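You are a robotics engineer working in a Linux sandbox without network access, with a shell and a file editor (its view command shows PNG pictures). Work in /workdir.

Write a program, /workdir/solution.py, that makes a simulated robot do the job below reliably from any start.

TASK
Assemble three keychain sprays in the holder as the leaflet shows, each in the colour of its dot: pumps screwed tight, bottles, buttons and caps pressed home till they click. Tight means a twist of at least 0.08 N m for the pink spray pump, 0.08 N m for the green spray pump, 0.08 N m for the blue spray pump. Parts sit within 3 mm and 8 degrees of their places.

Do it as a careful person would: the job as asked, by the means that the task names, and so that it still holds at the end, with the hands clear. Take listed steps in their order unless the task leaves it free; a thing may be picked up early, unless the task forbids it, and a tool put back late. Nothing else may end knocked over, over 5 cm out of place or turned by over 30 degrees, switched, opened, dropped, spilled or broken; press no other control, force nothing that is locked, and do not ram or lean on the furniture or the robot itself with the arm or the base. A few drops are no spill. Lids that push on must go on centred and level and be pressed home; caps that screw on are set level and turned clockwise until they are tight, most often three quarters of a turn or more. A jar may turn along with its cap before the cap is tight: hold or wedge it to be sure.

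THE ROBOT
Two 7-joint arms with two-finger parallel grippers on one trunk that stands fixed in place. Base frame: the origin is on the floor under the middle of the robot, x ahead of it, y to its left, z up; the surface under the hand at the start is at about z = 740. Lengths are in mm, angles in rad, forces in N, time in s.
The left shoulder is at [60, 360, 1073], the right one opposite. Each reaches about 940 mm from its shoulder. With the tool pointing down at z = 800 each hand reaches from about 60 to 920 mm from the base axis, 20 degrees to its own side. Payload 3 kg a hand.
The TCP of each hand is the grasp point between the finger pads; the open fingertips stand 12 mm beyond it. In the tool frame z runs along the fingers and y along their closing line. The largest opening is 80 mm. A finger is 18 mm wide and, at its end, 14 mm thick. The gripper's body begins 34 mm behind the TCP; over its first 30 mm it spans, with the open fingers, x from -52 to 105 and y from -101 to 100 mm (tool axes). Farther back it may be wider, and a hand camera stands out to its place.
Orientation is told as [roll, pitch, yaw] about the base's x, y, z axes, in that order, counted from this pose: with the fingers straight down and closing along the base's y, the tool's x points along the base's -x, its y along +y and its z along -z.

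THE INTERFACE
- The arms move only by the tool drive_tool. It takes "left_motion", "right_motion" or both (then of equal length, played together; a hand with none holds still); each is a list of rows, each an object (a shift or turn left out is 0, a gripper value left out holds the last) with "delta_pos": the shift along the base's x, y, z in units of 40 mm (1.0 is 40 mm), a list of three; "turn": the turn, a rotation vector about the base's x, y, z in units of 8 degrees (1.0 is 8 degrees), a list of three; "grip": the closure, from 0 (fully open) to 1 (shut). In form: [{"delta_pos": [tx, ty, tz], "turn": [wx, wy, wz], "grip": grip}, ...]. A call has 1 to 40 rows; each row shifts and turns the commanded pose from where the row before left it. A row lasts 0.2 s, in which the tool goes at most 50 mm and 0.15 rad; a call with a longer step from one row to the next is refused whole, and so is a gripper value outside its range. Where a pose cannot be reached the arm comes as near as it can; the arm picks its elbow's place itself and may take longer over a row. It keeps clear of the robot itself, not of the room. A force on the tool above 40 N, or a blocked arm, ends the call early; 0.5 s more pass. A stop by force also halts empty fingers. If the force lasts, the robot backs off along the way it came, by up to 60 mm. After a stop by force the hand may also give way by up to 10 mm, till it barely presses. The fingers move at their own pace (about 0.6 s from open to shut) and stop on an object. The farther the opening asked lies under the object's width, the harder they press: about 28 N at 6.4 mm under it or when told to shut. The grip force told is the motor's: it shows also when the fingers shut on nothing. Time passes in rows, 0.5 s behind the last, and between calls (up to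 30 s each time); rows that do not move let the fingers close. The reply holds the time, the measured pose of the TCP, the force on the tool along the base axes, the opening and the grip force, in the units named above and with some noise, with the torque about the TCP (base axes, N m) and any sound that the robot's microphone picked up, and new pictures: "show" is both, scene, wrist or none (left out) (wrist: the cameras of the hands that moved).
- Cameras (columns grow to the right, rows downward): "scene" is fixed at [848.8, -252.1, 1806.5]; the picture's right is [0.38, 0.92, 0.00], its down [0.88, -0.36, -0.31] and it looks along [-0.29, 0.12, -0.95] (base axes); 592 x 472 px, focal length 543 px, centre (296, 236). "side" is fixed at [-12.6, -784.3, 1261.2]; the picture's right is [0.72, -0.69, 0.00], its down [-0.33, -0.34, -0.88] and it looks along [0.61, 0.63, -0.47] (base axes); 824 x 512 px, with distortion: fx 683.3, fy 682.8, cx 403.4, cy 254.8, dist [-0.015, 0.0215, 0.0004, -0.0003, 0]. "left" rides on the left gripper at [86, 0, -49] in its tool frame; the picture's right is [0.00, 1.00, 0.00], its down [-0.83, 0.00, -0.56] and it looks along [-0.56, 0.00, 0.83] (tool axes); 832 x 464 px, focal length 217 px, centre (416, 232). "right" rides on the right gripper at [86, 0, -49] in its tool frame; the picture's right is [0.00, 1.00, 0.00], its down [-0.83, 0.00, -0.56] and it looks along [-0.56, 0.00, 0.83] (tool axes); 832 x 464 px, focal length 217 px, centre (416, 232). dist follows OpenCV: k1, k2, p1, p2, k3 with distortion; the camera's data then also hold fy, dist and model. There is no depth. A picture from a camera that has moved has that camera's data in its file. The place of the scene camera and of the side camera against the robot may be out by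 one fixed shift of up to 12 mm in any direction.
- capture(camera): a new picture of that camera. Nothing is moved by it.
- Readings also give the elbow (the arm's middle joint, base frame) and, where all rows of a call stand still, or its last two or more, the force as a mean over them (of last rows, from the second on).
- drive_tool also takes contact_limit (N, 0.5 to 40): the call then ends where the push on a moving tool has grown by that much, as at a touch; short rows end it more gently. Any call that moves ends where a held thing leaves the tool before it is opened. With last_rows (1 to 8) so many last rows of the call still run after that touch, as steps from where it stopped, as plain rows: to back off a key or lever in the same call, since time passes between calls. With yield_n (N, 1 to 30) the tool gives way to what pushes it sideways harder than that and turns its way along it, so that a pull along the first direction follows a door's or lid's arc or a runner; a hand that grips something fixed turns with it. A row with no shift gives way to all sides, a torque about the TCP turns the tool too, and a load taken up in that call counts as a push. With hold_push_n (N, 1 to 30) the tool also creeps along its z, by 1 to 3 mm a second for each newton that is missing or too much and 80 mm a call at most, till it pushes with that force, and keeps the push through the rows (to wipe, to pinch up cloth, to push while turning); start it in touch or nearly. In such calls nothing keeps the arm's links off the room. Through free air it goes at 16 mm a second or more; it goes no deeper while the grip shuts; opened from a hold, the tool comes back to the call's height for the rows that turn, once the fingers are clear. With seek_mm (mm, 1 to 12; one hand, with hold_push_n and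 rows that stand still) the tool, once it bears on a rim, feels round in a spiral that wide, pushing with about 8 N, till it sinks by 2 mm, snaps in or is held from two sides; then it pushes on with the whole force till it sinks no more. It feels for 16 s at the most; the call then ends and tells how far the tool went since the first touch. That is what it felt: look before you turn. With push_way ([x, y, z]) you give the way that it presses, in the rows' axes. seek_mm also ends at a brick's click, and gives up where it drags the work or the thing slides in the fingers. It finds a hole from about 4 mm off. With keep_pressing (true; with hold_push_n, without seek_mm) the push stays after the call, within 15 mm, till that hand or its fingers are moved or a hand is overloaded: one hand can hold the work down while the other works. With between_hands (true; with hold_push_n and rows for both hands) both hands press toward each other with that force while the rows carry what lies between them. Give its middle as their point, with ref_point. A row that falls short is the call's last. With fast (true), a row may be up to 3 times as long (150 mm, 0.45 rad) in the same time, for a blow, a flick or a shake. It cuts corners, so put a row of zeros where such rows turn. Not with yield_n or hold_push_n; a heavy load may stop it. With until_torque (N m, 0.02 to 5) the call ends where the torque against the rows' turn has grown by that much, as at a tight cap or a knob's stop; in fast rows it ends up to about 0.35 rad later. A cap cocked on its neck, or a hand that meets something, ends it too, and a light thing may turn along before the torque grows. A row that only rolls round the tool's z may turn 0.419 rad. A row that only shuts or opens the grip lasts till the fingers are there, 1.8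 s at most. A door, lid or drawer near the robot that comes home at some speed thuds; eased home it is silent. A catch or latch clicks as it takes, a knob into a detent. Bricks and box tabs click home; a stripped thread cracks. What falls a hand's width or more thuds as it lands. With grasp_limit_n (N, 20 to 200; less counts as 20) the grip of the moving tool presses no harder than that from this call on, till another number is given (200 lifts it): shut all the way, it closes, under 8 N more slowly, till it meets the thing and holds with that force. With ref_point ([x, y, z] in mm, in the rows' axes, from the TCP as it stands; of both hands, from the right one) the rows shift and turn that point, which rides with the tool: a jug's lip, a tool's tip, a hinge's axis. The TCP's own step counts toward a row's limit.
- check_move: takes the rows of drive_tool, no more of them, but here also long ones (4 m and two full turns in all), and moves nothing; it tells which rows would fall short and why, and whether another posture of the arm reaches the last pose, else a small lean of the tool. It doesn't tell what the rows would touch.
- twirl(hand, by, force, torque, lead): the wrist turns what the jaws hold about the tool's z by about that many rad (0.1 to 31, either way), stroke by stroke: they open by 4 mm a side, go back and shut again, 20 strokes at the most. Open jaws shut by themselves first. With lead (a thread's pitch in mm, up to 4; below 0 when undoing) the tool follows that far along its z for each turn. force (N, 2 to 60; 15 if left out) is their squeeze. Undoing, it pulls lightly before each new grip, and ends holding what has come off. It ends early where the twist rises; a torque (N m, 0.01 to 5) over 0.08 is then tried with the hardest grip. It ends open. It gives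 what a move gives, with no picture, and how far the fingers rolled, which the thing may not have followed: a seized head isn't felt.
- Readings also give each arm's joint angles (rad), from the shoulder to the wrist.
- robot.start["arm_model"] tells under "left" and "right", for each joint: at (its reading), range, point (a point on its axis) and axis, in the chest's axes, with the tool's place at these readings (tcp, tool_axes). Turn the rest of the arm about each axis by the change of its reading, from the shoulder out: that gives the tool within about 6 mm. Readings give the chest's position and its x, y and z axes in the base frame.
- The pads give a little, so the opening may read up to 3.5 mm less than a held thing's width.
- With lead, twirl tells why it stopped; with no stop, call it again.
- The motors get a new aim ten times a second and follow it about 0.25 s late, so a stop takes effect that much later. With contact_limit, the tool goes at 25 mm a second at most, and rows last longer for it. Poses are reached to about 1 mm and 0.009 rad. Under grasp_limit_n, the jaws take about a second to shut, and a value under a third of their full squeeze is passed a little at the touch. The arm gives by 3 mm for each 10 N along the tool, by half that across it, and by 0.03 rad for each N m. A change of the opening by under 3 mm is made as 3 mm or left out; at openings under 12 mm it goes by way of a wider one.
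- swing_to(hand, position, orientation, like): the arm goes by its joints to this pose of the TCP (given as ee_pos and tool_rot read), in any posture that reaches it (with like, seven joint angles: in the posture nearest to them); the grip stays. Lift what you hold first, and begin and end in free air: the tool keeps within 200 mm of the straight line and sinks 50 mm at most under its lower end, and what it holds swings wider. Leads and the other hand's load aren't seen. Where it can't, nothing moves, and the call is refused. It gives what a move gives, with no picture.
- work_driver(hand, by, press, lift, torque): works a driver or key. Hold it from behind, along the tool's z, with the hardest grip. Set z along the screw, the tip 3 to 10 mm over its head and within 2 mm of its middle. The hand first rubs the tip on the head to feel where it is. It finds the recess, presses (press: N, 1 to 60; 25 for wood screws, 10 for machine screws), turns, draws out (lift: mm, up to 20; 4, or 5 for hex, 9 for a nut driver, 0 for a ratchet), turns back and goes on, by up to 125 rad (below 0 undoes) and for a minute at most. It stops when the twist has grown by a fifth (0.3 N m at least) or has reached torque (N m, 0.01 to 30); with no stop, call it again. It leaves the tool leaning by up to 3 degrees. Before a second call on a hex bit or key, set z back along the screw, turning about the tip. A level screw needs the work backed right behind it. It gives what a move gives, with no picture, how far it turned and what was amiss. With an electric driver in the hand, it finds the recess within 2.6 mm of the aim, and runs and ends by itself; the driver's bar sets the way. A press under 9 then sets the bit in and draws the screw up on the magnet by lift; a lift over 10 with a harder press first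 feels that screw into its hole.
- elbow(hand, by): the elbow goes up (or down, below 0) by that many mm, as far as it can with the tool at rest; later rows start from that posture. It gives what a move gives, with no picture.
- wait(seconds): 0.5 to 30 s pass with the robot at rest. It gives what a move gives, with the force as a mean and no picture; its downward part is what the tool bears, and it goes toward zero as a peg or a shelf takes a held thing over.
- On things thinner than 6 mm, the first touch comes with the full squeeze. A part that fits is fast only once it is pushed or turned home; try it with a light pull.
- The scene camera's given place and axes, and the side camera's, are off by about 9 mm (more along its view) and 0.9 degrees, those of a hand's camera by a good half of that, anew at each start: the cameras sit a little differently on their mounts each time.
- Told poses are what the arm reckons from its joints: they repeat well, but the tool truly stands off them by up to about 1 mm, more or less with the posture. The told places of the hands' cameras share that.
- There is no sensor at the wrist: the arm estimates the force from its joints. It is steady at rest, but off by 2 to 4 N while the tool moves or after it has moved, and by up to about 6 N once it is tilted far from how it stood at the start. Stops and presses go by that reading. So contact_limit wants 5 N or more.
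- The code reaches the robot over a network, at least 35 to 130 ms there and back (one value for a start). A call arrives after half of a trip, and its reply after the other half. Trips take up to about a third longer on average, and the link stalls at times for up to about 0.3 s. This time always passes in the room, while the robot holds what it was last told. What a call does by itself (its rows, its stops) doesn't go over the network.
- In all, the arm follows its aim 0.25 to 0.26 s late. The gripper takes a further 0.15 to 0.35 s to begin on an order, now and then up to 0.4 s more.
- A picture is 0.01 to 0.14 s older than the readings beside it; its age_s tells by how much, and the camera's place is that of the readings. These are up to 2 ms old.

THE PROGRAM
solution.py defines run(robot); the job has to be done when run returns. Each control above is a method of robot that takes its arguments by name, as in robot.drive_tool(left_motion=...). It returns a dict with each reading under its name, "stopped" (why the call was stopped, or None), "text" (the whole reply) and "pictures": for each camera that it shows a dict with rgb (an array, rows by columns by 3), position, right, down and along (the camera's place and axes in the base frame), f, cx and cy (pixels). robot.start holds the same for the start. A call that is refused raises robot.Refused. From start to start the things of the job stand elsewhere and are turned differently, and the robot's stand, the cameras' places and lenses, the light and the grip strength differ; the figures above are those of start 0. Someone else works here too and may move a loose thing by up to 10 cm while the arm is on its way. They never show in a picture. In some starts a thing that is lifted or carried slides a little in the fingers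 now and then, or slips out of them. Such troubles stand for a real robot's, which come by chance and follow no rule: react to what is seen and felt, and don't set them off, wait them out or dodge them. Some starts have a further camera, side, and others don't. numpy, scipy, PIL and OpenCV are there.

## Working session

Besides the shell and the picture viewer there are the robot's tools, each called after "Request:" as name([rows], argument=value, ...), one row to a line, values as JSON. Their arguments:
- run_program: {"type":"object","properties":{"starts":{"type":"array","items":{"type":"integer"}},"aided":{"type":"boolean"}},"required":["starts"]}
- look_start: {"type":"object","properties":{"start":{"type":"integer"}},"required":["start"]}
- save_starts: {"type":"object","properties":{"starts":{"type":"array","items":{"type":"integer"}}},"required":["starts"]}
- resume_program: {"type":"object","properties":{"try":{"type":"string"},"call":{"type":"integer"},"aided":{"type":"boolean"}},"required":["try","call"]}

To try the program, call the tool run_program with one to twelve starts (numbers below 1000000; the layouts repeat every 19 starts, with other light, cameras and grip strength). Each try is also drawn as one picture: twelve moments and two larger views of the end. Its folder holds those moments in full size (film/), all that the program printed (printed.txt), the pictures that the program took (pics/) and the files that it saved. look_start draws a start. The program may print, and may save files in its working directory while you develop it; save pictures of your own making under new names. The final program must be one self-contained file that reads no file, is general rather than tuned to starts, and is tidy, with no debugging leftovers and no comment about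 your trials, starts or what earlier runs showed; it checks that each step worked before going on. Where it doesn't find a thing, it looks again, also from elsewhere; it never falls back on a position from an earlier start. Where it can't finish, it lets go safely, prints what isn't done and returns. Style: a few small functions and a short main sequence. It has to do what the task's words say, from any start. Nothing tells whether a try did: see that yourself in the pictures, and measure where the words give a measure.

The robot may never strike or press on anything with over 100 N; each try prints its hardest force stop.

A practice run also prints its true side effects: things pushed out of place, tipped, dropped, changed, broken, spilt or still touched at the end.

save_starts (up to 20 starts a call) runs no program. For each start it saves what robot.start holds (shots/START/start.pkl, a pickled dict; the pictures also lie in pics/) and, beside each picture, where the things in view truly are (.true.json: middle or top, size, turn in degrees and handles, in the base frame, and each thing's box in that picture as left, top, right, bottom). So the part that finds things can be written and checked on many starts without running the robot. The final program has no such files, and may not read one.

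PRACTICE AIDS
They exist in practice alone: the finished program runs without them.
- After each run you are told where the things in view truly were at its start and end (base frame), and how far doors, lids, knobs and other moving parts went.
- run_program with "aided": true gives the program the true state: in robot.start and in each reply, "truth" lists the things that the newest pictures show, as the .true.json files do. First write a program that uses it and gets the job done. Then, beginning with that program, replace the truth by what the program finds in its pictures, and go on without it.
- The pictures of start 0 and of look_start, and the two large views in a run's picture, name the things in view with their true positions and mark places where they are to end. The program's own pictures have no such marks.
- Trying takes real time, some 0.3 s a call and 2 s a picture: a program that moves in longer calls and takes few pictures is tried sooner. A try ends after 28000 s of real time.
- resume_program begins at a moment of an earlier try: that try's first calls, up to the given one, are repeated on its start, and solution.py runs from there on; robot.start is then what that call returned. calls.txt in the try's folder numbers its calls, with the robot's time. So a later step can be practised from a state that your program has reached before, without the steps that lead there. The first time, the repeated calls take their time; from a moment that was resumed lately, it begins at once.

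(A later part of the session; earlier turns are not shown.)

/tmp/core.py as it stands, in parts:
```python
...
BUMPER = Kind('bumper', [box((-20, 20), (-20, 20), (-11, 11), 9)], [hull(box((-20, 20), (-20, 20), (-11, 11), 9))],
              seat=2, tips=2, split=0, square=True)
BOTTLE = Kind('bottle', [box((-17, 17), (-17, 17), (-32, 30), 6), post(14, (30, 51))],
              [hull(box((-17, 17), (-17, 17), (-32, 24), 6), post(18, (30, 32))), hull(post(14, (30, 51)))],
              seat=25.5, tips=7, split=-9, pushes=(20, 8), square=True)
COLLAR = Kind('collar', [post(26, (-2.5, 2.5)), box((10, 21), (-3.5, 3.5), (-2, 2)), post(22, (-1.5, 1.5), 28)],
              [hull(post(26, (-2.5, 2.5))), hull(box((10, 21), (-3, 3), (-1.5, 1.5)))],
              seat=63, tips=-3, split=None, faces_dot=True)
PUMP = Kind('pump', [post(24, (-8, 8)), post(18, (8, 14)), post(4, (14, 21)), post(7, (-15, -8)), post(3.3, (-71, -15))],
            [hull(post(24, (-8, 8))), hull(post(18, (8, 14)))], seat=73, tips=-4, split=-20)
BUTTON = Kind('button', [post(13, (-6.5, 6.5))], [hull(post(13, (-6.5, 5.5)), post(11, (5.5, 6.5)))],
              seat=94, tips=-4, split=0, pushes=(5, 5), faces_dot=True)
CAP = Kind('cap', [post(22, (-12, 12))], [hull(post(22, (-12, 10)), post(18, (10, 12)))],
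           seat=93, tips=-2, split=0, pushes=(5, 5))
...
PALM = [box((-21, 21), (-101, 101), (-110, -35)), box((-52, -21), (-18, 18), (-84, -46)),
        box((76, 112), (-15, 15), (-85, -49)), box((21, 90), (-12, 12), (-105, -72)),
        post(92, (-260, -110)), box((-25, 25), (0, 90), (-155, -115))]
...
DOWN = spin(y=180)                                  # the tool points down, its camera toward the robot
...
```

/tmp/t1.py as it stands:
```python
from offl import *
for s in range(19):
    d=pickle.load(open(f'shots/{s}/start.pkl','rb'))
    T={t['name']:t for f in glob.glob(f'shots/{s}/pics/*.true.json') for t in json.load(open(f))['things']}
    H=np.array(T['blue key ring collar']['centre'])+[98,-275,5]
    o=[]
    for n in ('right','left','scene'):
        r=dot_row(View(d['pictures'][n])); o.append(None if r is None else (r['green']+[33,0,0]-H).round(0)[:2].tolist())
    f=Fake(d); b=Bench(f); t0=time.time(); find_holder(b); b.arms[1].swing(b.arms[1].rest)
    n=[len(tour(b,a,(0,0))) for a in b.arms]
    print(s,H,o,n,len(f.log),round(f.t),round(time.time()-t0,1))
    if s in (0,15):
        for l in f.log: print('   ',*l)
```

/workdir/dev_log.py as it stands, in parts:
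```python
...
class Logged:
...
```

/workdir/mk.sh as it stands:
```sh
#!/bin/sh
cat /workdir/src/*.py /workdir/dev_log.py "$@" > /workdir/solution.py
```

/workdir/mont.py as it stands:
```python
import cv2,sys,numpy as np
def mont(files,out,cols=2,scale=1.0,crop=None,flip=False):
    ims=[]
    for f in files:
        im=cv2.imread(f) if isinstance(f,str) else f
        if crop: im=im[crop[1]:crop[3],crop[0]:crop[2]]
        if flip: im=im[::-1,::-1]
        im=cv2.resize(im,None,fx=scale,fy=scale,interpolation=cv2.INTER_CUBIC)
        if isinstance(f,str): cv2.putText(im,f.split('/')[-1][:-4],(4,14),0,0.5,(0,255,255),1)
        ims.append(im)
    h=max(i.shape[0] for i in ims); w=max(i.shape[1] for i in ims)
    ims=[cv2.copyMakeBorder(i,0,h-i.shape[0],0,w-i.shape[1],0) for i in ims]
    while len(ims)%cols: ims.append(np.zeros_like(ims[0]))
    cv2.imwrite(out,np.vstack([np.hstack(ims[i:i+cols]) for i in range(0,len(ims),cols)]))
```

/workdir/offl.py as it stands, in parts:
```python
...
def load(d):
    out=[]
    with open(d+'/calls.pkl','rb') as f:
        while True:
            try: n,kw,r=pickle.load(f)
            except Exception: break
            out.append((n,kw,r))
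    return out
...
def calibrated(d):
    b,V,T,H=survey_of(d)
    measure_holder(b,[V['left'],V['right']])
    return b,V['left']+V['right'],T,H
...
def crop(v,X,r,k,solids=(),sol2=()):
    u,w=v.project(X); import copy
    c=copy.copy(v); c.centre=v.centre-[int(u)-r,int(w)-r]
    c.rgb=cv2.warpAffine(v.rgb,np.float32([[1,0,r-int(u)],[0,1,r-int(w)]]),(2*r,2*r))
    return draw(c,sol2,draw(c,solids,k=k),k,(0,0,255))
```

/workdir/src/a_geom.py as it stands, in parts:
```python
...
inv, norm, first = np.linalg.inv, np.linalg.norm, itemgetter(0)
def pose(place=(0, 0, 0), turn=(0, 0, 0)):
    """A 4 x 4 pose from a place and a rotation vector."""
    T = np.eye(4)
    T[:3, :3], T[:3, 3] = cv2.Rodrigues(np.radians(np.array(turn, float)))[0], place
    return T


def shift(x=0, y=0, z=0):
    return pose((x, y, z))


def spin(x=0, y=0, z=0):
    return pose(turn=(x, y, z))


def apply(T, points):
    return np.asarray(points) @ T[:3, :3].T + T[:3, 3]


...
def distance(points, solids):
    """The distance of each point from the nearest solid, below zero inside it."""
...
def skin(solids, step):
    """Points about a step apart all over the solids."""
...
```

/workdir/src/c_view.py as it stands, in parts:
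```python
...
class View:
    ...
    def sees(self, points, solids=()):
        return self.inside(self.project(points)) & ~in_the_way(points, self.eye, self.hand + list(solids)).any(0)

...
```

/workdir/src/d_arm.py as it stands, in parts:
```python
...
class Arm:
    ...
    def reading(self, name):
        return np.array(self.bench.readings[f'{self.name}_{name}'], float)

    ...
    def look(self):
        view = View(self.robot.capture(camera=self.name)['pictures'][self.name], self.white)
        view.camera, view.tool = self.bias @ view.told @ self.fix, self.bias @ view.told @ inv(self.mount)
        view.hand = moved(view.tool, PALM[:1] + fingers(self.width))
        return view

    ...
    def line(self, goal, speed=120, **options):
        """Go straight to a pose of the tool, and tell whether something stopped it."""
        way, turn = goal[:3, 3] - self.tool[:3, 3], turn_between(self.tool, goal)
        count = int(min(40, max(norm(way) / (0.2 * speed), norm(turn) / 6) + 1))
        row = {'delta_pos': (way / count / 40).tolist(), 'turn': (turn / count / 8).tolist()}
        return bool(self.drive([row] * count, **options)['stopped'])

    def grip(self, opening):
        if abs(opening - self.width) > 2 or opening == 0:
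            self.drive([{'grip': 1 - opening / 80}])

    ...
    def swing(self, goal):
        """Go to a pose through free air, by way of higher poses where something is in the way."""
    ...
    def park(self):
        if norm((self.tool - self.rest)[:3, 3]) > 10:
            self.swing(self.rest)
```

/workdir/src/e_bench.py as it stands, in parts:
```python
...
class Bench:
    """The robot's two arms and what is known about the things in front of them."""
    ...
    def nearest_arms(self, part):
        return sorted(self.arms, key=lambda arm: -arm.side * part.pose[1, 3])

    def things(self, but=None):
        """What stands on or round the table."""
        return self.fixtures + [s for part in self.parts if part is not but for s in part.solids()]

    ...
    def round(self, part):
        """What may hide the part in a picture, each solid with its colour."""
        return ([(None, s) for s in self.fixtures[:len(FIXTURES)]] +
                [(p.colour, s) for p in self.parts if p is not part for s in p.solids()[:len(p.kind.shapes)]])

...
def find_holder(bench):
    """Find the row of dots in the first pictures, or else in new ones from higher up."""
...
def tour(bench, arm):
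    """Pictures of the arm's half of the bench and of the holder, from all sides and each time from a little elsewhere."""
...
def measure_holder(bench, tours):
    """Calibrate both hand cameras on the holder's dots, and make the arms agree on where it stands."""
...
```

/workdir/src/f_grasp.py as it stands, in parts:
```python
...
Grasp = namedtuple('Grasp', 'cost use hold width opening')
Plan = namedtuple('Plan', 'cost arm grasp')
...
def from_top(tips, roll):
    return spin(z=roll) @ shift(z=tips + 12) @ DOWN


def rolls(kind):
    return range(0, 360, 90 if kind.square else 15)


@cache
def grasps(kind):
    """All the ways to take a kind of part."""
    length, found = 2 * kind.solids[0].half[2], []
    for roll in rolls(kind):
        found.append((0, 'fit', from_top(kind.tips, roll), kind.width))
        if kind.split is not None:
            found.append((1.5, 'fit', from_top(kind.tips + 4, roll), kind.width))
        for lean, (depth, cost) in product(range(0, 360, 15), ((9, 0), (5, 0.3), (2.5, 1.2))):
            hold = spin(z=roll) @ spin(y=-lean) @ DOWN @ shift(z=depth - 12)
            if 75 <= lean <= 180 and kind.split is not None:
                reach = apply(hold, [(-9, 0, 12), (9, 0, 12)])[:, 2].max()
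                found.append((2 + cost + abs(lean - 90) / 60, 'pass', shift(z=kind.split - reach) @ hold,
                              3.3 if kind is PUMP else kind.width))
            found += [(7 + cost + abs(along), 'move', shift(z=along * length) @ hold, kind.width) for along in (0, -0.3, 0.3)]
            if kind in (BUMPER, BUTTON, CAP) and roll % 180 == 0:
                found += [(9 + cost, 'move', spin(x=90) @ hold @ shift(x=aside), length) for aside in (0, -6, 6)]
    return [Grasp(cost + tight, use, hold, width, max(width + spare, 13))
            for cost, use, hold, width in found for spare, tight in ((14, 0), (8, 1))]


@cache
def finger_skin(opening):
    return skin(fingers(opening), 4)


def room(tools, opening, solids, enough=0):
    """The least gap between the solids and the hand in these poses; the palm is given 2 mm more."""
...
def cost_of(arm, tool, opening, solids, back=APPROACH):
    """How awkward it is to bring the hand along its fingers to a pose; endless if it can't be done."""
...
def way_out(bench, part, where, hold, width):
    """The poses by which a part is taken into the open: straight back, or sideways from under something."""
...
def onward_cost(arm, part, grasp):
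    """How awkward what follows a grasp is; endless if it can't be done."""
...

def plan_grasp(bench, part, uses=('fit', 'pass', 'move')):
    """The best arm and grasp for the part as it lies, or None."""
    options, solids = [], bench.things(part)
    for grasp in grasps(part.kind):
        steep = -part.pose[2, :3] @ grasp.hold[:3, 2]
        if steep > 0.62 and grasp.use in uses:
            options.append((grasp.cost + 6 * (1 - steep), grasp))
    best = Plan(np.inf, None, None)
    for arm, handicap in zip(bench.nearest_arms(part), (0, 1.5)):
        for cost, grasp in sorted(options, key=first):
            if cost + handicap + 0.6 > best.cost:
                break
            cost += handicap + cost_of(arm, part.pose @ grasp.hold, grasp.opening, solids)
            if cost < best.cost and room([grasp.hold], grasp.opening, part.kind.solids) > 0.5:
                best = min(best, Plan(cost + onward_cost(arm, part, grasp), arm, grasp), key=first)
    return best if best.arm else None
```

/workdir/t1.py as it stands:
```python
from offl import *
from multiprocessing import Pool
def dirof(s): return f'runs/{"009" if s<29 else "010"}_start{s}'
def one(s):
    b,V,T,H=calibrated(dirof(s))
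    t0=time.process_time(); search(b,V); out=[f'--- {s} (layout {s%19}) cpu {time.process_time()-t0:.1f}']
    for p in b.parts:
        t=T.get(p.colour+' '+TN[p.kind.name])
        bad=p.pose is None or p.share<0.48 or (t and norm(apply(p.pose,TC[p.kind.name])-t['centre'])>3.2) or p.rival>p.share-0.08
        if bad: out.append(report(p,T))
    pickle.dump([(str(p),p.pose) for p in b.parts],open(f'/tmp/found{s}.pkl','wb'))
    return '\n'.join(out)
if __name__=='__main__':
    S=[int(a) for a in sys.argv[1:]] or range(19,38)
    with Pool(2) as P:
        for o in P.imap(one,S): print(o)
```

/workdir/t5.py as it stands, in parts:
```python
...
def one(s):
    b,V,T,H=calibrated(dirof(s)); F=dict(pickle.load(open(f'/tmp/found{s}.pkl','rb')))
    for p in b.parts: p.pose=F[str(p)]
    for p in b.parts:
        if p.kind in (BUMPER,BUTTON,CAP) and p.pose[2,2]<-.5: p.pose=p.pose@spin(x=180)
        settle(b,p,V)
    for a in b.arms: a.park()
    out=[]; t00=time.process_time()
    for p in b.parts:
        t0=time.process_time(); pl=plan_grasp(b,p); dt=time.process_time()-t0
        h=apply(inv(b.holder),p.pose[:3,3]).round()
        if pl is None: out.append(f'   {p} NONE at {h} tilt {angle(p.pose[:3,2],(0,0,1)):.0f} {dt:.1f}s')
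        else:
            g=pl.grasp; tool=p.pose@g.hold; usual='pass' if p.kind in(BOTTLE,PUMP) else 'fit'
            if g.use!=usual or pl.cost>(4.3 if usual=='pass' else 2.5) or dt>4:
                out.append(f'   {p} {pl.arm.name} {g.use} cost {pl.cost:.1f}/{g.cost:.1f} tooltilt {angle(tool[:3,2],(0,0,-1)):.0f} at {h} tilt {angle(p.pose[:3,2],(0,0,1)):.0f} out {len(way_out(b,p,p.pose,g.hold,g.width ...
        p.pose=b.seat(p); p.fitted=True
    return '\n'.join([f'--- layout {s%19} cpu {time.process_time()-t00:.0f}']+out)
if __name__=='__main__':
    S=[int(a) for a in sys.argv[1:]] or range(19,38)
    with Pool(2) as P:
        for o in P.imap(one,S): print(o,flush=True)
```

```bash
cd /workdir && python - <<'E'
s=open('src/f_grasp.py').read()
i=s.index("@cache\ndef grasps"); j=s.index("@cache\ndef finger_skin")
s=s[:i]+'''def handles(kind):
    """Where a part can be pinched: cost, a frame whose y is the closing line, width, and how far the tips may pass it."""
    length, depths = 2 * kind.solids[0].half[2], ((9, 0), (5, 0.3), (2.5, 1.2))
    spots = [(abs(along), along * length, kind.width) for along in (0, -0.3, 0.3)]
    spots += {PUMP: [(0.5, -30, 3.3), (1.5, -48, 3.3), (2.5, -63, 3.3)], BOTTLE: [(1, 44, 14)]}.get(kind, [])
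    for (cost, z, width), roll in product(spots, rolls(kind)):
        yield cost, shift(z=z) @ spin(z=roll), width, depths
    for side in (90, -90) if kind in (BUMPER, BUTTON, CAP) else ():
        yield 1, spin(x=side), length, depths + ((-2, 2),)
    for side in (90, -90) if kind is PUMP else ():
        yield 1, shift(z=3) @ spin(x=side), 22, ((-4.5, 0.5),)


def holds(kind, use):
    """The holds of a kind of part that serve a use, each with its cost and the width that it pinches."""
    if use == 'fit':
        for roll, higher in product(rolls(kind), (0,) if kind is COLLAR else (0, 4)):
            yield 0.4 * higher, from_top(kind.tips + higher, roll), kind.width
    elif use == 'pass' and kind.split is not None:
        for roll, lean, (depth, cost) in product(rolls(kind), range(75, 181, 15), ((9, 0), (5, 0.3), (2.5, 1.2))):
            hold = spin(z=roll) @ spin(y=-lean) @ DOWN @ shift(z=depth - 12)
            reach = apply(hold, [(-9, 0, 12), (9, 0, 12)])[:, 2].max()
            for lower in (0, 15) if kind is PUMP else (0,):
                yield (2 + cost + abs(lean - 90) / 60 + lower / 15, shift(z=kind.split - lower - reach) @ hold,
                       3.3 if kind is PUMP else kind.width)
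    elif use == 'move':
        leans = [spin(y=lean) @ DOWN for lean in range(0, 360, 15)]
        for cost, frame, width, depths in handles(kind):
            for lean, (depth, more) in product(leans, depths):
                yield 7 + cost + more, frame @ lean @ shift(z=depth - 12), width


@cache
def grasps(kind, use):
    found = list(holds(kind, use))
    return [Grasp(cost + tight, use, hold, width, max(width + spare, 13))
            for cost, hold, width in found for spare, tight in ((14, 0), (8, 1))]


'''+s[j:]
s=s.replace("90 if kind.square else 15)","90 if kind.square else 10)")
i=s.index("def plan_grasp")
s=s[:i]+'''def likely_grasps(bench, part, use):
    """The grasps that point downward and in which the palm meets nothing at first sight, cheapest first."""
    options = grasps(part.kind, use)
    tools = part.pose @ np.reshape([grasp.hold for grasp in options], (-1, 4, 4))
    left, rough = np.flatnonzero(tools[:, 2, 2] < -0.62), skin(PALM[:3], 45)
    points = rough @ tools[left, :3, :3].transpose(0, 2, 1) + tools[left, None, :3, 3]
    for solid in bench.floor + bench.things(part):
        if distance(part.pose[None, :3, 3], [solid])[0] < 150:
            free = distance(points.reshape(-1, 3), [solid]).reshape(-1, len(rough)).min(1) > 2
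            left, points = left[free], points[free]
    return sorted([(options[i].cost + 6 * (1 + tools[i, 2, 2]), options[i]) for i in left], key=first)


def plan_grasp(bench, part, uses=('fit', 'pass', 'move')):
    """The best arm and grasp for the part as it lies, or None."""
    best, solids = Plan(np.inf, None, None), bench.things(part)
    for use in uses:
        options = likely_grasps(bench, part, use)
        for arm, handicap in zip(bench.nearest_arms(part), (0, 1.5)):
            for cost, grasp in options:
                if cost + handicap + 0.6 > best.cost:
                    break
                cost += handicap + cost_of(arm, part.pose @ grasp.hold, grasp.opening, solids)
                if cost < best.cost and room([grasp.hold], grasp.opening, part.kind.solids) > 0.5:
                    best = min(best, Plan(cost + onward_cost(arm, part, grasp), arm, grasp), key=first)
        if best.cost < 7:
            break
    return best if best.arm else None
'''
open('src/f_grasp.py','w').write(s)
s=open('t5.py').read()
s=s.replace("    out=[]; t00=time.process_time()\n","    out=[]; t00=time.process_time(); P0={p:p.pose for p in b.parts}\n")
s=s.replace("""{dt:.1f}s')
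        else:""","""{dt:.1f}s')
        if pl is None:
            P1={q:q.pose for q in b.parts}
            for mode in ('early','alone'):
                for q in b.parts: q.pose=P0[q] if mode=='early' or q is p else None
                e=plan_grasp(b,p); out[-1]+=f' | {mode}: '+('NONE' if e is None else f'{e.grasp.use} {e.cost:.1f}')
                if e: break
            for q in b.parts: q.pose=P1[q]
            out[-1]+=f' axis {p.pose[:3,2].round(2)}'
        else:""")
s=s.replace("if g.use!=usual or pl.cost>(4.3 if usual=='pass' else 2.5) or dt>4:","if g.use!=usual or dt>6:").replace("cost {pl.cost:.1f}/{g.cost:.1f} tooltilt","{pl.cost:.1f}/{g.cost:.1f} w{g.width:.0f} tt").replace(" out {len(way_out(b,p,p.pose,g.hold,g.width))}","")
open('t5.py','w').write(s)
E
export OMP_NUM_THREADS=1 OPENBLAS_NUM_THREADS=1; timeout 570 python t5.py
```

```text
--- layout 0 cpu 12
   green pump left move 9.0/8.5 w22 tt 15 at [105.  60.  -7.] tilt 90 0.5s
   blue pump right move 11.6/9.5 w3 tt 18 at [ 118. -284.   -7.] tilt 90 1.2s
   green button NONE at [  75. -407.  -21.] tilt 90 0.5s | early: NONE | alone: NONE axis [ 0.08  1.   -0.  ]
   blue button right move 9.3/7.6 w13 tt 15 at [ 103. -140.  -13.] tilt 0 0.4s
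--- layout 1 cpu 17
   pink bumper left move 7.2/7.0 w40 tt 2 at [108. 293.  -8.] tilt 14 0.1s
   pink bottle left move 8.4/7.6 w34 tt 15 at [  3. 377.  -2.] tilt 90 0.3s
   blue bottle left move 7.7/7.3 w34 tt 8 at [-58. 388.  -3.] tilt 90 0.2s
   pink button right move 11.3/9.5 w13 tt 15 at [  61. -102.  -13.] tilt 0 1.4s
   blue button right move 9.7/7.6 w13 tt 30 at [  60. -234.  -13.] tilt 0 0.6s
   pink cap right move 7.7/7.0 w22 tt 15 at [  15. -213.   -7.] tilt 0 0.7s
   blue cap right move 10.5/8.6 w22 tt 15 at [   9. -153.   -7.] tilt 0 1.3s
--- layout 2 cpu 13
   pink bottle right move 7.3/7.0 w34 tt 0 at [ 92. -18.  -2.] tilt 90 0.5s
   blue bottle left move 7.3/7.0 w34 tt 7 at [113. 212.  -4.] tilt 89 0.1s
   green pump right move 7.8/7.3 w24 tt 0 at [ 123. -413.  -15.] tilt 90 0.1s
   green button right move 8.2/7.6 w13 tt 15 at [  27. -174.  -13.] tilt 0 0.7s
   pink cap right move 7.5/7.0 w22 tt 15 at [  15. -236.   -7.] tilt 0 0.7s
--- layout 3 cpu 17
   pink bottle NONE at [111. 160.  -3.] tilt 90 0.0s | early: NONE | alone: NONE axis [ 0.28 -0.96  0.01]
   green pump left move 9.7/8.5 w22 tt 30 at [118. -22.  -7.] tilt 90 0.4s
   blue pump right move 7.9/7.3 w24 tt 15 at [  25. -433.  -15.] tilt 90 0.4s
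--- layout 4 cpu 17
   pink bumper NONE at [-77. 405. -11.] tilt 26 0.6s | early: NONE | alone: move 7.7 axis [-0.02  0.44  0.9 ]
   blue bumper NONE at [ 99. 187.  -8.] tilt 0 0.2s | early: NONE | alone: fit 0.7 axis [0. 0. 1.]
   blue bottle left move 7.8/7.0 w34 tt 15 at [ 80. 122.  -2.] tilt 90 0.3s
   blue pump left move 7.4/7.0 w24 tt 0 at [ -99. -100.   -7.] tilt 90 1.7s
   green button NONE at [  97. -137.  -13.] tilt 0 1.0s | early: move 9.3 axis [ 0. -0.  1.]
   blue button left move 9.0/7.6 w13 tt 15 at [ 54. -23. -12.] tilt 0 0.3s
   pink cap right pass 2.5/2.0 w22 tt 0 at [ -73. -426.  -16.] tilt 90 0.2s
   blue cap right pass 2.3/2.0 w22 tt 0 at [-190. -161.  -16.] tilt 90 0.2s
--- layout 5 cpu 22
   blue bottle left move 9.6/7.6 w34 tt 30 at [-29. 190.  -2.] tilt 90 0.3s
--- layout 6 cpu 13
   green bottle right move 7.3/7.0 w34 tt 0 at [111.  21.  -2.] tilt 90 0.1s
   blue cap right move 8.5/7.0 w22 tt 15 at [ 115. -239.   -7.] tilt 0 0.3s
--- layout 7 cpu 19
   pink pump right move 10.2/8.8 w3 tt 18 at [  60. -204.   -7.] tilt 90 0.4s
   blue pump right move 9.5/8.5 w22 tt 0 at [  71. -119.   -7.] tilt 90 0.3s
   pink cap right move 8.7/7.3 w22 tt 15 at [ 106. -147.   -7.] tilt 0 0.4s
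   blue cap right pass 3.4/2.0 w22 tt 0 at [-192. -376.  -16.] tilt 90 0.4s
--- layout 8 cpu 19
   blue bumper right move 9.0/7.3 w40 tt 30 at [ 98. -76.  -8.] tilt 0 0.2s
   blue bottle NONE at [160. 340. -10.] tilt 90 0.1s | early: NONE | alone: NONE axis [ 0.29  0.96 -0.  ]
   green pump right move 8.9/8.5 w22 tt 15 at [-86. -29.  -7.] tilt 90 0.5s
   pink cap right move 8.1/7.0 w22 tt 15 at [ 103. -128.   -7.] tilt 0 0.4s
--- layout 9 cpu 21
   green bottle left move 7.9/7.3 w34 tt 15 at [67. 24. -2.] tilt 90 0.1s
   pink pump NONE at [ 107. -131.   -7.] tilt 90 0.1s | early: NONE | alone: NONE axis [-0.35 -0.94 -0.  ]
   green pump right move 8.1/7.3 w24 tt 15 at [ 90. -44.  -7.] tilt 90 0.3s
--- layout 10 cpu 30
   green bottle NONE at [108.   5.  -2.] tilt 90 0.0s | early: NONE | alone: NONE axis [-0.08 -1.   -0.  ]
   green pump right move 9.0/8.5 w22 tt 15 at [-105.  -79.   -7.] tilt 90 0.8s
   blue button NONE at [ 119. -323.  -13.] tilt 0 5.9s | early: NONE | alone: NONE axis [0. 0. 1.]
   pink cap right move 8.0/7.0 w22 tt 15 at [  49. -174.   -7.] tilt 0 0.5s
--- layout 11 cpu 18
   blue bumper left move 8.0/7.3 w40 tt 15 at [120. 296.  -8.] tilt 0 0.4s
   blue bottle left move 8.3/7.3 w34 tt 15 at [89. 30. -2.] tilt 90 0.8s
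   pink button left move 9.2/7.6 w13 tt 30 at [-65. -23. -12.] tilt 0 0.8s
   green button NONE at [ 122. -173.  -13.] tilt 0 1.0s | early: NONE | alone: NONE axis [ 0. -0.  1.]
--- layout 12 cpu 15
   green button right move 8.3/7.6 w13 tt 15 at [  24. -166.  -13.] tilt 0 0.8s
   blue button NONE at [ 105. -160.  -13.] tilt 0 0.9s | early: NONE | alone: NONE axis [ 0. -0.  1.]
--- layout 13 cpu 17
   pink bottle NONE at [115.   9.  -4.] tilt 89 0.0s | early: NONE | alone: NONE axis [0.33 0.94 0.01]
   pink button right move 8.6/7.6 w13 tt 15 at [  44. -204.  -13.] tilt 0 0.8s
   green button right move 8.4/7.6 w13 tt 15 at [  24. -373.  -12.] tilt 0 1.0s
   blue button right pass 5.0/3.5 w13 tt 15 at [  48. -414.  -20.] tilt 90 0.2s
   green cap right move 7.8/7.0 w22 tt 15 at [  84. -129.   -7.] tilt 0 0.3s
--- layout 14 cpu 14
   blue button right move 8.4/7.6 w13 tt 15 at [  22. -179.  -13.] tilt 0 1.1s
   green cap right move 8.0/7.0 w22 tt 15 at [  49. -382.   -7.] tilt 0 0.6s
--- layout 15 cpu 20
   pink bottle left move 7.6/7.3 w34 tt 0 at [-84.  57.  -2.] tilt 90 0.2s
   blue bottle NONE at [155. 267. -10.] tilt 90 0.0s | early: NONE | alone: NONE axis [ 0.29 -0.96 -0.  ]
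   pink pump NONE at [137. -78. -15.] tilt 90 0.1s | early: NONE | alone: NONE axis [ 0.05  1.   -0.  ]
   blue button right move 9.0/8.5 w13 tt 10 at [-176. -279.  -21.] tilt 20 0.6s
   pink cap right move 7.6/7.0 w22 tt 15 at [  66. -140.   -7.] tilt 0 0.5s
   green cap right pass 2.2/2.0 w22 tt 0 at [-187. -107.  -16.] tilt 90 0.3s
--- layout 16 cpu 14
   pink bottle left move 8.0/7.3 w34 tt 15 at [ 85. -78.  -2.] tilt 90 0.1s
   blue bottle left move 7.7/7.3 w34 tt 8 at [-127.   88.   -2.] tilt 92 0.4s
   green button NONE at [ 131. -189.  -20.] tilt 90 0.0s | early: NONE | alone: NONE axis [0.08 1.   0.  ]
   green cap right move 8.2/7.0 w22 tt 15 at [  74. -397.   -7.] tilt 0 0.6s
--- layout 17 cpu 26
   pink bumper NONE at [132. 259. -11.] tilt 19 1.6s | early: NONE | alone: move 7.4 axis [0.32 0.03 0.95]
   blue bottle NONE at [140. 328.  -6.] tilt 96 0.3s | early: NONE | alone: NONE axis [ 0.46  0.88 -0.1 ]
   blue pump right move 9.4/8.5 w22 tt 15 at [  51. -355.   -7.] tilt 90 0.3s
   green button NONE at [  85. -163.  -13.] tilt 0 0.6s | early: NONE | alone: NONE axis [0. 0. 1.]
   blue button left move 8.5/7.6 w13 tt 15 at [109.  71. -13.] tilt 0 0.3s
   green cap NONE at [ 58. -18.  -7.] tilt 0 6.5s | early: fit 0.4 axis [0. 0. 1.]
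--- layout 18 cpu 10
   green bottle NONE at [93. 77. -2.] tilt 90 0.3s | early: move 8.7 axis [-0.45  0.89 -0.  ]
   green pump NONE at [ 103. -138.   -7.] tilt 90 0.1s | early: NONE | alone: NONE axis [ 0.01  1.   -0.  ]
   green button right move 8.3/7.6 w13 tt 15 at [  27. -370.  -13.] tilt 0 0.6s
```

```bash
cd /workdir && cat > t6.py <<'E'
from offl import *
from t1 import dirof
b,V,T,H=calibrated(dirof(27))
ims=[]
for X,r in (((83,-175,15),60),((83,-372,15),60),((235,340,30),130),((150,215,0),90),((150,-210,0),90),((230,-330,0),110)):
    X=apply(b.holder,X)
    vs=sorted([v for v in V if v.sees(X[None])[0]],key=lambda v:norm(v.eye-X))[:4]
    for v in vs:
        d=apply(inv(v.camera),X)[2]; rr=int(r*v.f/d); ims.append(crop(v,X,rr,160/rr,b.fixtures[:7]+b.floor[1:]))
    while len(ims)%4: ims.append(np.zeros((320,320,3),np.uint8))
mont(ims[:12],'v/a.png',cols=4); mont(ims[12:],'v/b.png',cols=4)
E
python t6.py
cat > t_hand.py <<'E'
def run(robot):
    robot = Logged(robot)
    bench = Bench(robot)
    find_holder(bench)
    L, R = bench.arms
    L.park()
    tours = [None, tour(bench, R)]
    tours[0] = tour(bench, L)
    measure_holder(bench, tours)
    L.swing(shift(520, 70, 930) @ DOWN)
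    R.swing(shift(520, -100, 1010) @ spin(x=56) @ spin(z=90) @ DOWN)
    out = []
    for yaw, w in ((0, 80), (-45, 80), (-90, 80), (-90, 14), (-135, 14), (45, 14), (90, 14)):
        try:
            L.swing(shift(520, 70, 930) @ spin(z=yaw) @ DOWN); L.grip(w)
        except Trouble as e:
            print(yaw, e); continue
        v = R.look(); out.append((v.rgb, v.camera, v.f, v.centre, L.tool, L.width))
    _pickle.dump(out, open('hand.pkl', 'wb'))
    L.park(); R.park(); R.grip(0)
    H = bench.holder
    for name, T in (('palm end', shift(83, -168 + 80, 45) @ DOWN), ('palm side', shift(83 + 15 + 16, -480 + 60, 45) @ DOWN),
                    ('back box', shift(68 - 40, -300, 45) @ DOWN), ('camera', shift(99 + 75, -400, 45) @ DOWN),
                    ('stalk', shift(99 + 45, -370, 45) @ spin(y=-15) @ DOWN)):
        T = H @ T
        R.swing(shift(z=40) @ T); R.line(T)
        st = R.line(shift(z=-45 if name != 'stalk' else -55) @ T, 15, contact_limit=6)
        print(name, st, (inv(H) @ R.tool)[:3, 3].round(1), R.reading('contact_force'), R.reading('ft_torque'))
        R.line(shift(z=40) @ T)
E
./mk.sh t_hand.py
```

```text
(no output)
```

View /workdir/v/a.png

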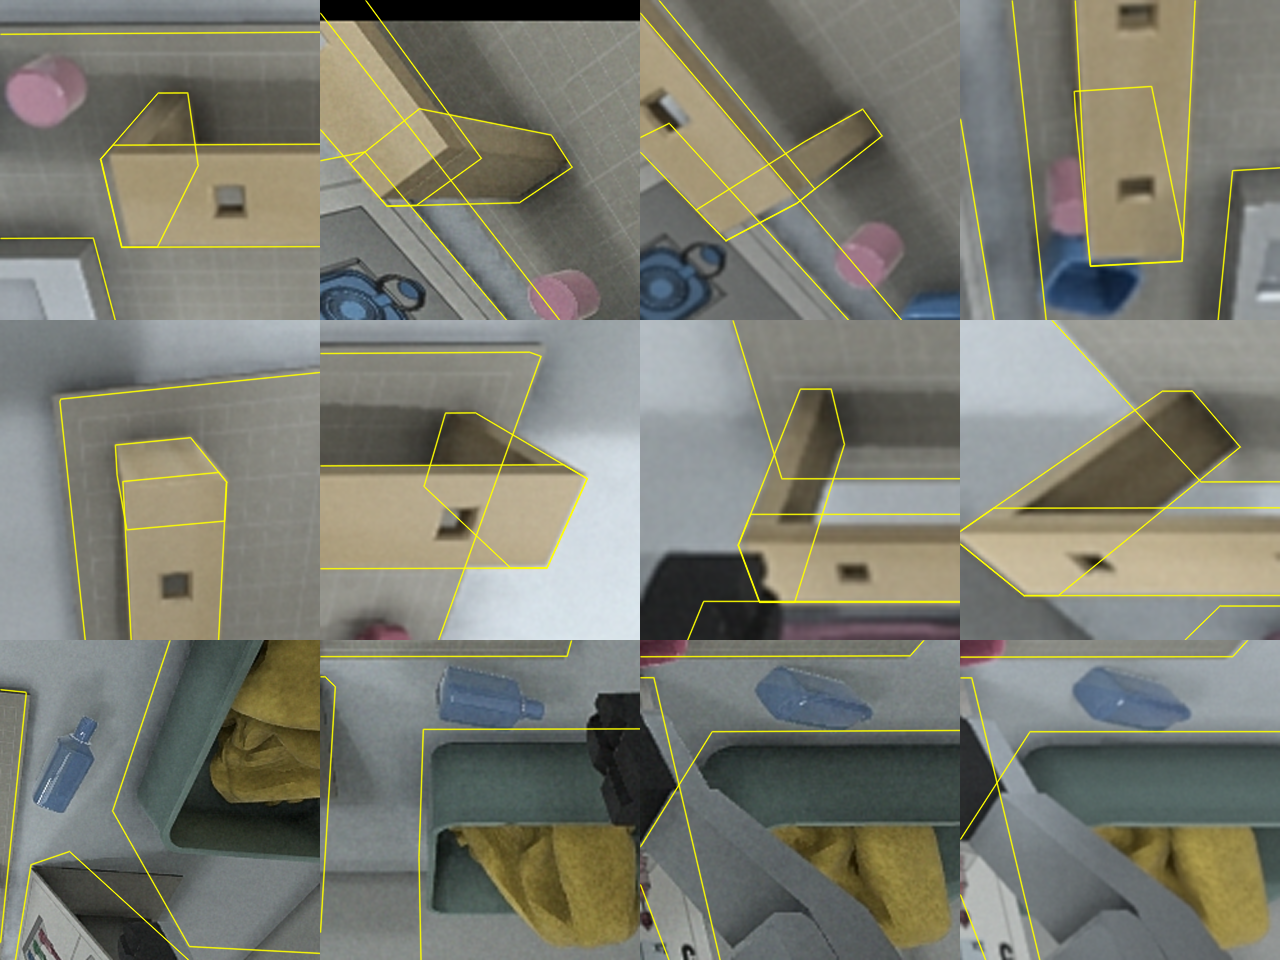

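View /workdir/v/b.png

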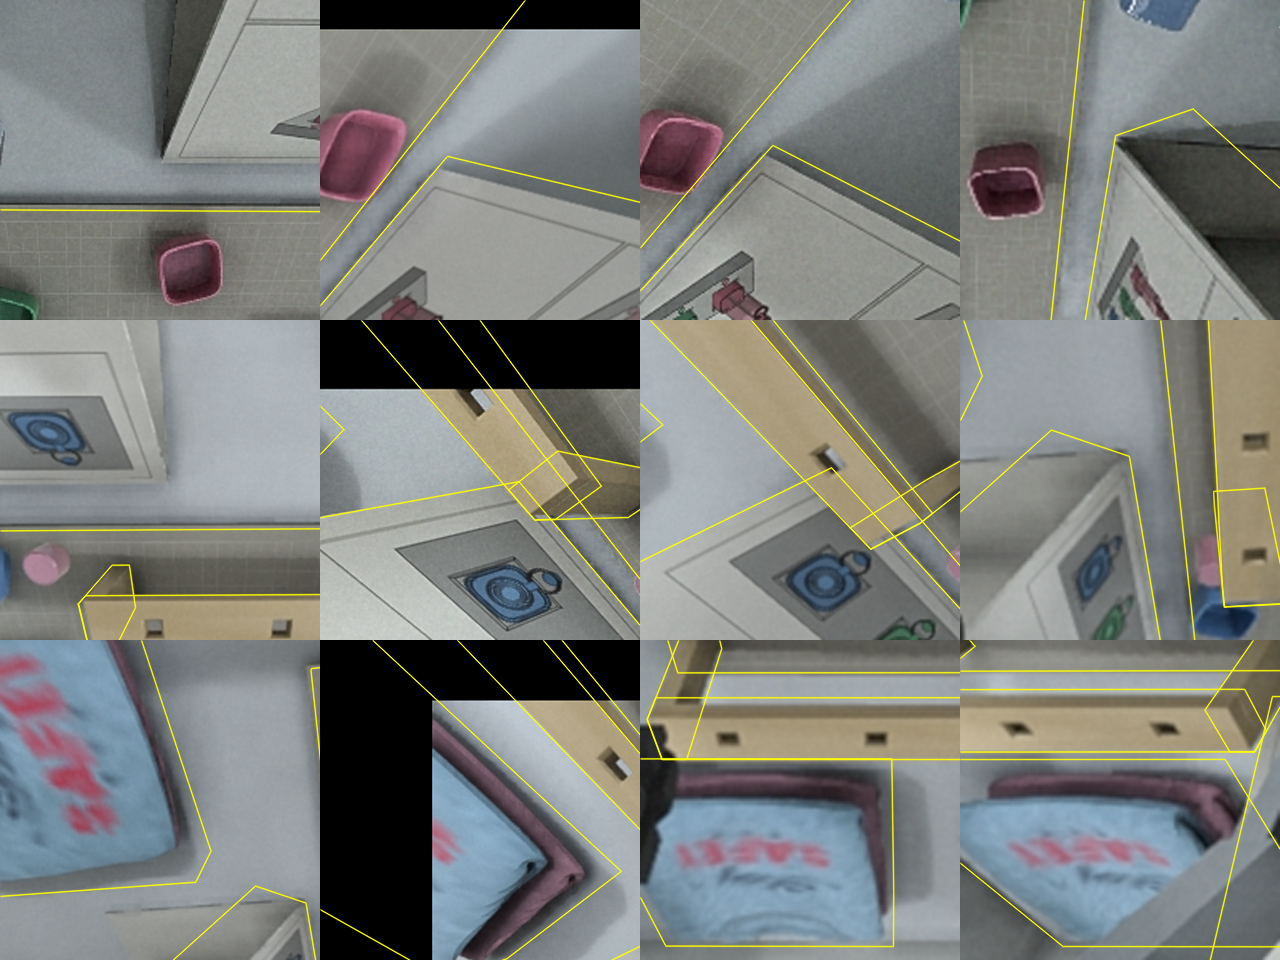

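Request:
run_program(starts=[5], aided=true)

```text
start 5: the program ran to its end; ended at 112 s after 66 calls; force stops 0; side effects: none; picture: runs/011_start5/film.png
truly, at the start (base frame, mm): pink bottle bumper middle [628.0, 72.0, 759.0], turned 20.0 degrees; pink key ring collar middle [443.0, 351.0, 762.0], turned -180.0 degrees; green bottle bumper middle [423.0, 79.0, 759.0], turned 52.0 degrees; green key ring collar middle [443.0, 211.0, 762.0], turned -180.0 degrees; blue bottle bumper middle [614.0, -42.0, 759.0], turned -107.0 degrees; blue key ring collar middle [443.0, 281.0, 762.0], turned -180.0 degrees; pink mini bottle middle [409.0, 144.0, 765.0], turned -65.0 degrees; pink spray pump middle [497.0, -277.0, 758.0], turned 0.0 degrees; pink spray button middle [447.0, -71.0, 754.0], turned -26.0 degrees; pink dust cap middle [449.0, -137.0, 760.0], turned 41.0 degrees; green mini bottle middle [639.0, 159.0, 765.0], turned 11.0 degrees; green spray pump middle [567.0, -173.0, 760.0], turned -88.0 degrees; green spray button middle [448.0, -281.0, 754.0], turned -137.0 degrees; green dust cap middle [498.0, -175.0, 760.0], turned -179.0 degrees; blue mini bottle middle [504.0, 194.0, 765.0], turned -164.0 degrees; blue spray pump middle [399.0, -77.0, 760.0], turned -144.0 degrees
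truly, at the end (base frame, mm): pink bottle bumper middle [628.0, 72.0, 759.0], turned 20.0 degrees; pink key ring collar middle [443.0, 351.0, 762.0], turned -180.0 degrees; green bottle bumper middle [423.0, 79.0, 759.0], turned 52.0 degrees; green key ring collar middle [443.0, 211.0, 762.0], turned -180.0 degrees; blue bottle bumper middle [614.0, -42.0, 759.0], turned -107.0 degrees; blue key ring collar middle [443.0, 281.0, 762.0], turned -180.0 degrees; pink mini bottle middle [409.0, 144.0, 765.0], turned -65.0 degrees; pink spray pump middle [497.0, -278.0, 758.0], turned -11.0 degrees; pink spray button middle [447.0, -71.0, 754.0], turned -26.0 degrees; pink dust cap middle [449.0, -137.0, 760.0], turned 41.0 degrees; green mini bottle middle [639.0, 159.0, 765.0], turned 11.0 degrees; green spray pump middle [564.0, -173.0, 759.0], turned -171.0 degrees; green spray button middle [448.0, -281.0, 754.0], turned -137.0 degrees; green dust cap middle [498.0, -175.0, 760.0], turned -179.0 degrees; blue mini bottle middle [504.0, 194.0, 765.0], turned -164.0 degrees; blue spray pump middle [400.0, -79.0, 760.0], turned -60.0 degrees
palm end True [ 83.3 -88.3  18.7] [-0.2  0.8  1.5] [ 0.07 -0.25 -0.09]
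palm side True [ 114.3 -419.3   18.6] [0.6 1.  1.3] [ 0.07 -0.05  0.07]
back box True [  27.7 -300.1    7.9] [-1.   0.4  0.2] [-0.25 -0.21  0.  ]
camera False [ 1.746e+02 -4.001e+02 -1.000e-01] [-1.5  1.   2. ] [-0.08 -0.23 -0.16]
stalk True [ 144.1 -369.7   -7.1] [1.  0.2 1.6] [-0.06 -0.16 -0.11]
```

```bash
cd /workdir && cat > t7.py <<'E'
from offl import *
O=pickle.load(open('runs/011_start5/hand.pkl','rb'))
ims=[]
def rect(rgb,cam,f,c,tool,ax,at):
    # rectified view onto a plane of the tool frame
    u,w=np.meshgrid(np.arange(-130,130,.4),np.arange(-170,20,.4))
    P=np.zeros(u.shape+(3,)); P[...,ax]=u; P[...,2]=w; P[...,1-ax]=at
    q=apply(inv(cam)@tool,P); px=np.float32(q[...,:2]/q[...,2:]*f+c)
    im=cv2.remap(np.ascontiguousarray(rgb[...,::-1]),px,None,cv2.INTER_CUBIC)
    for x in range(-120,121,20):
        cv2.line(im,(int((x+130)/.4),0),(int((x+130)/.4),im.shape[0]),(0,200,255),1); cv2.putText(im,str(x),(int((x+130)/.4)+1,12),0,.35,(0,0,255),1)
    for z in range(-160,20,20):
        cv2.line(im,(0,int((z+170)/.4)),(im.shape[1],int((z+170)/.4)),(0,200,255),1); cv2.putText(im,str(z),(1,int((z+170)/.4)-2),0,.35,(0,0,255),1)
    return im
for i,(rgb,cam,f,c,tool,w) in enumerate(O):
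    e=apply(inv(tool),cam[:3,3]); print(i,e.round(),w)
    if abs(e[0])<40: ims.append(rect(rgb,cam,f,c,tool,0,0))
    elif abs(e[1])<40: ims.append(rect(rgb,cam,f,c,tool,1,0))
mont(ims,'v/a.png',cols=2)
E
python t7.py
```

```text
0 [   2. -254.  -35.] 80.0
1 [-178. -180.  -35.] 80.0
2 [-253.   -2.  -35.] 80.0
3 [-253.   -2.  -35.] 14.2
4 [-181.  177.  -36.] 14.2
5 [ 181. -177.  -36.] 14.2
6 [252.   2. -36.] 14.2
```

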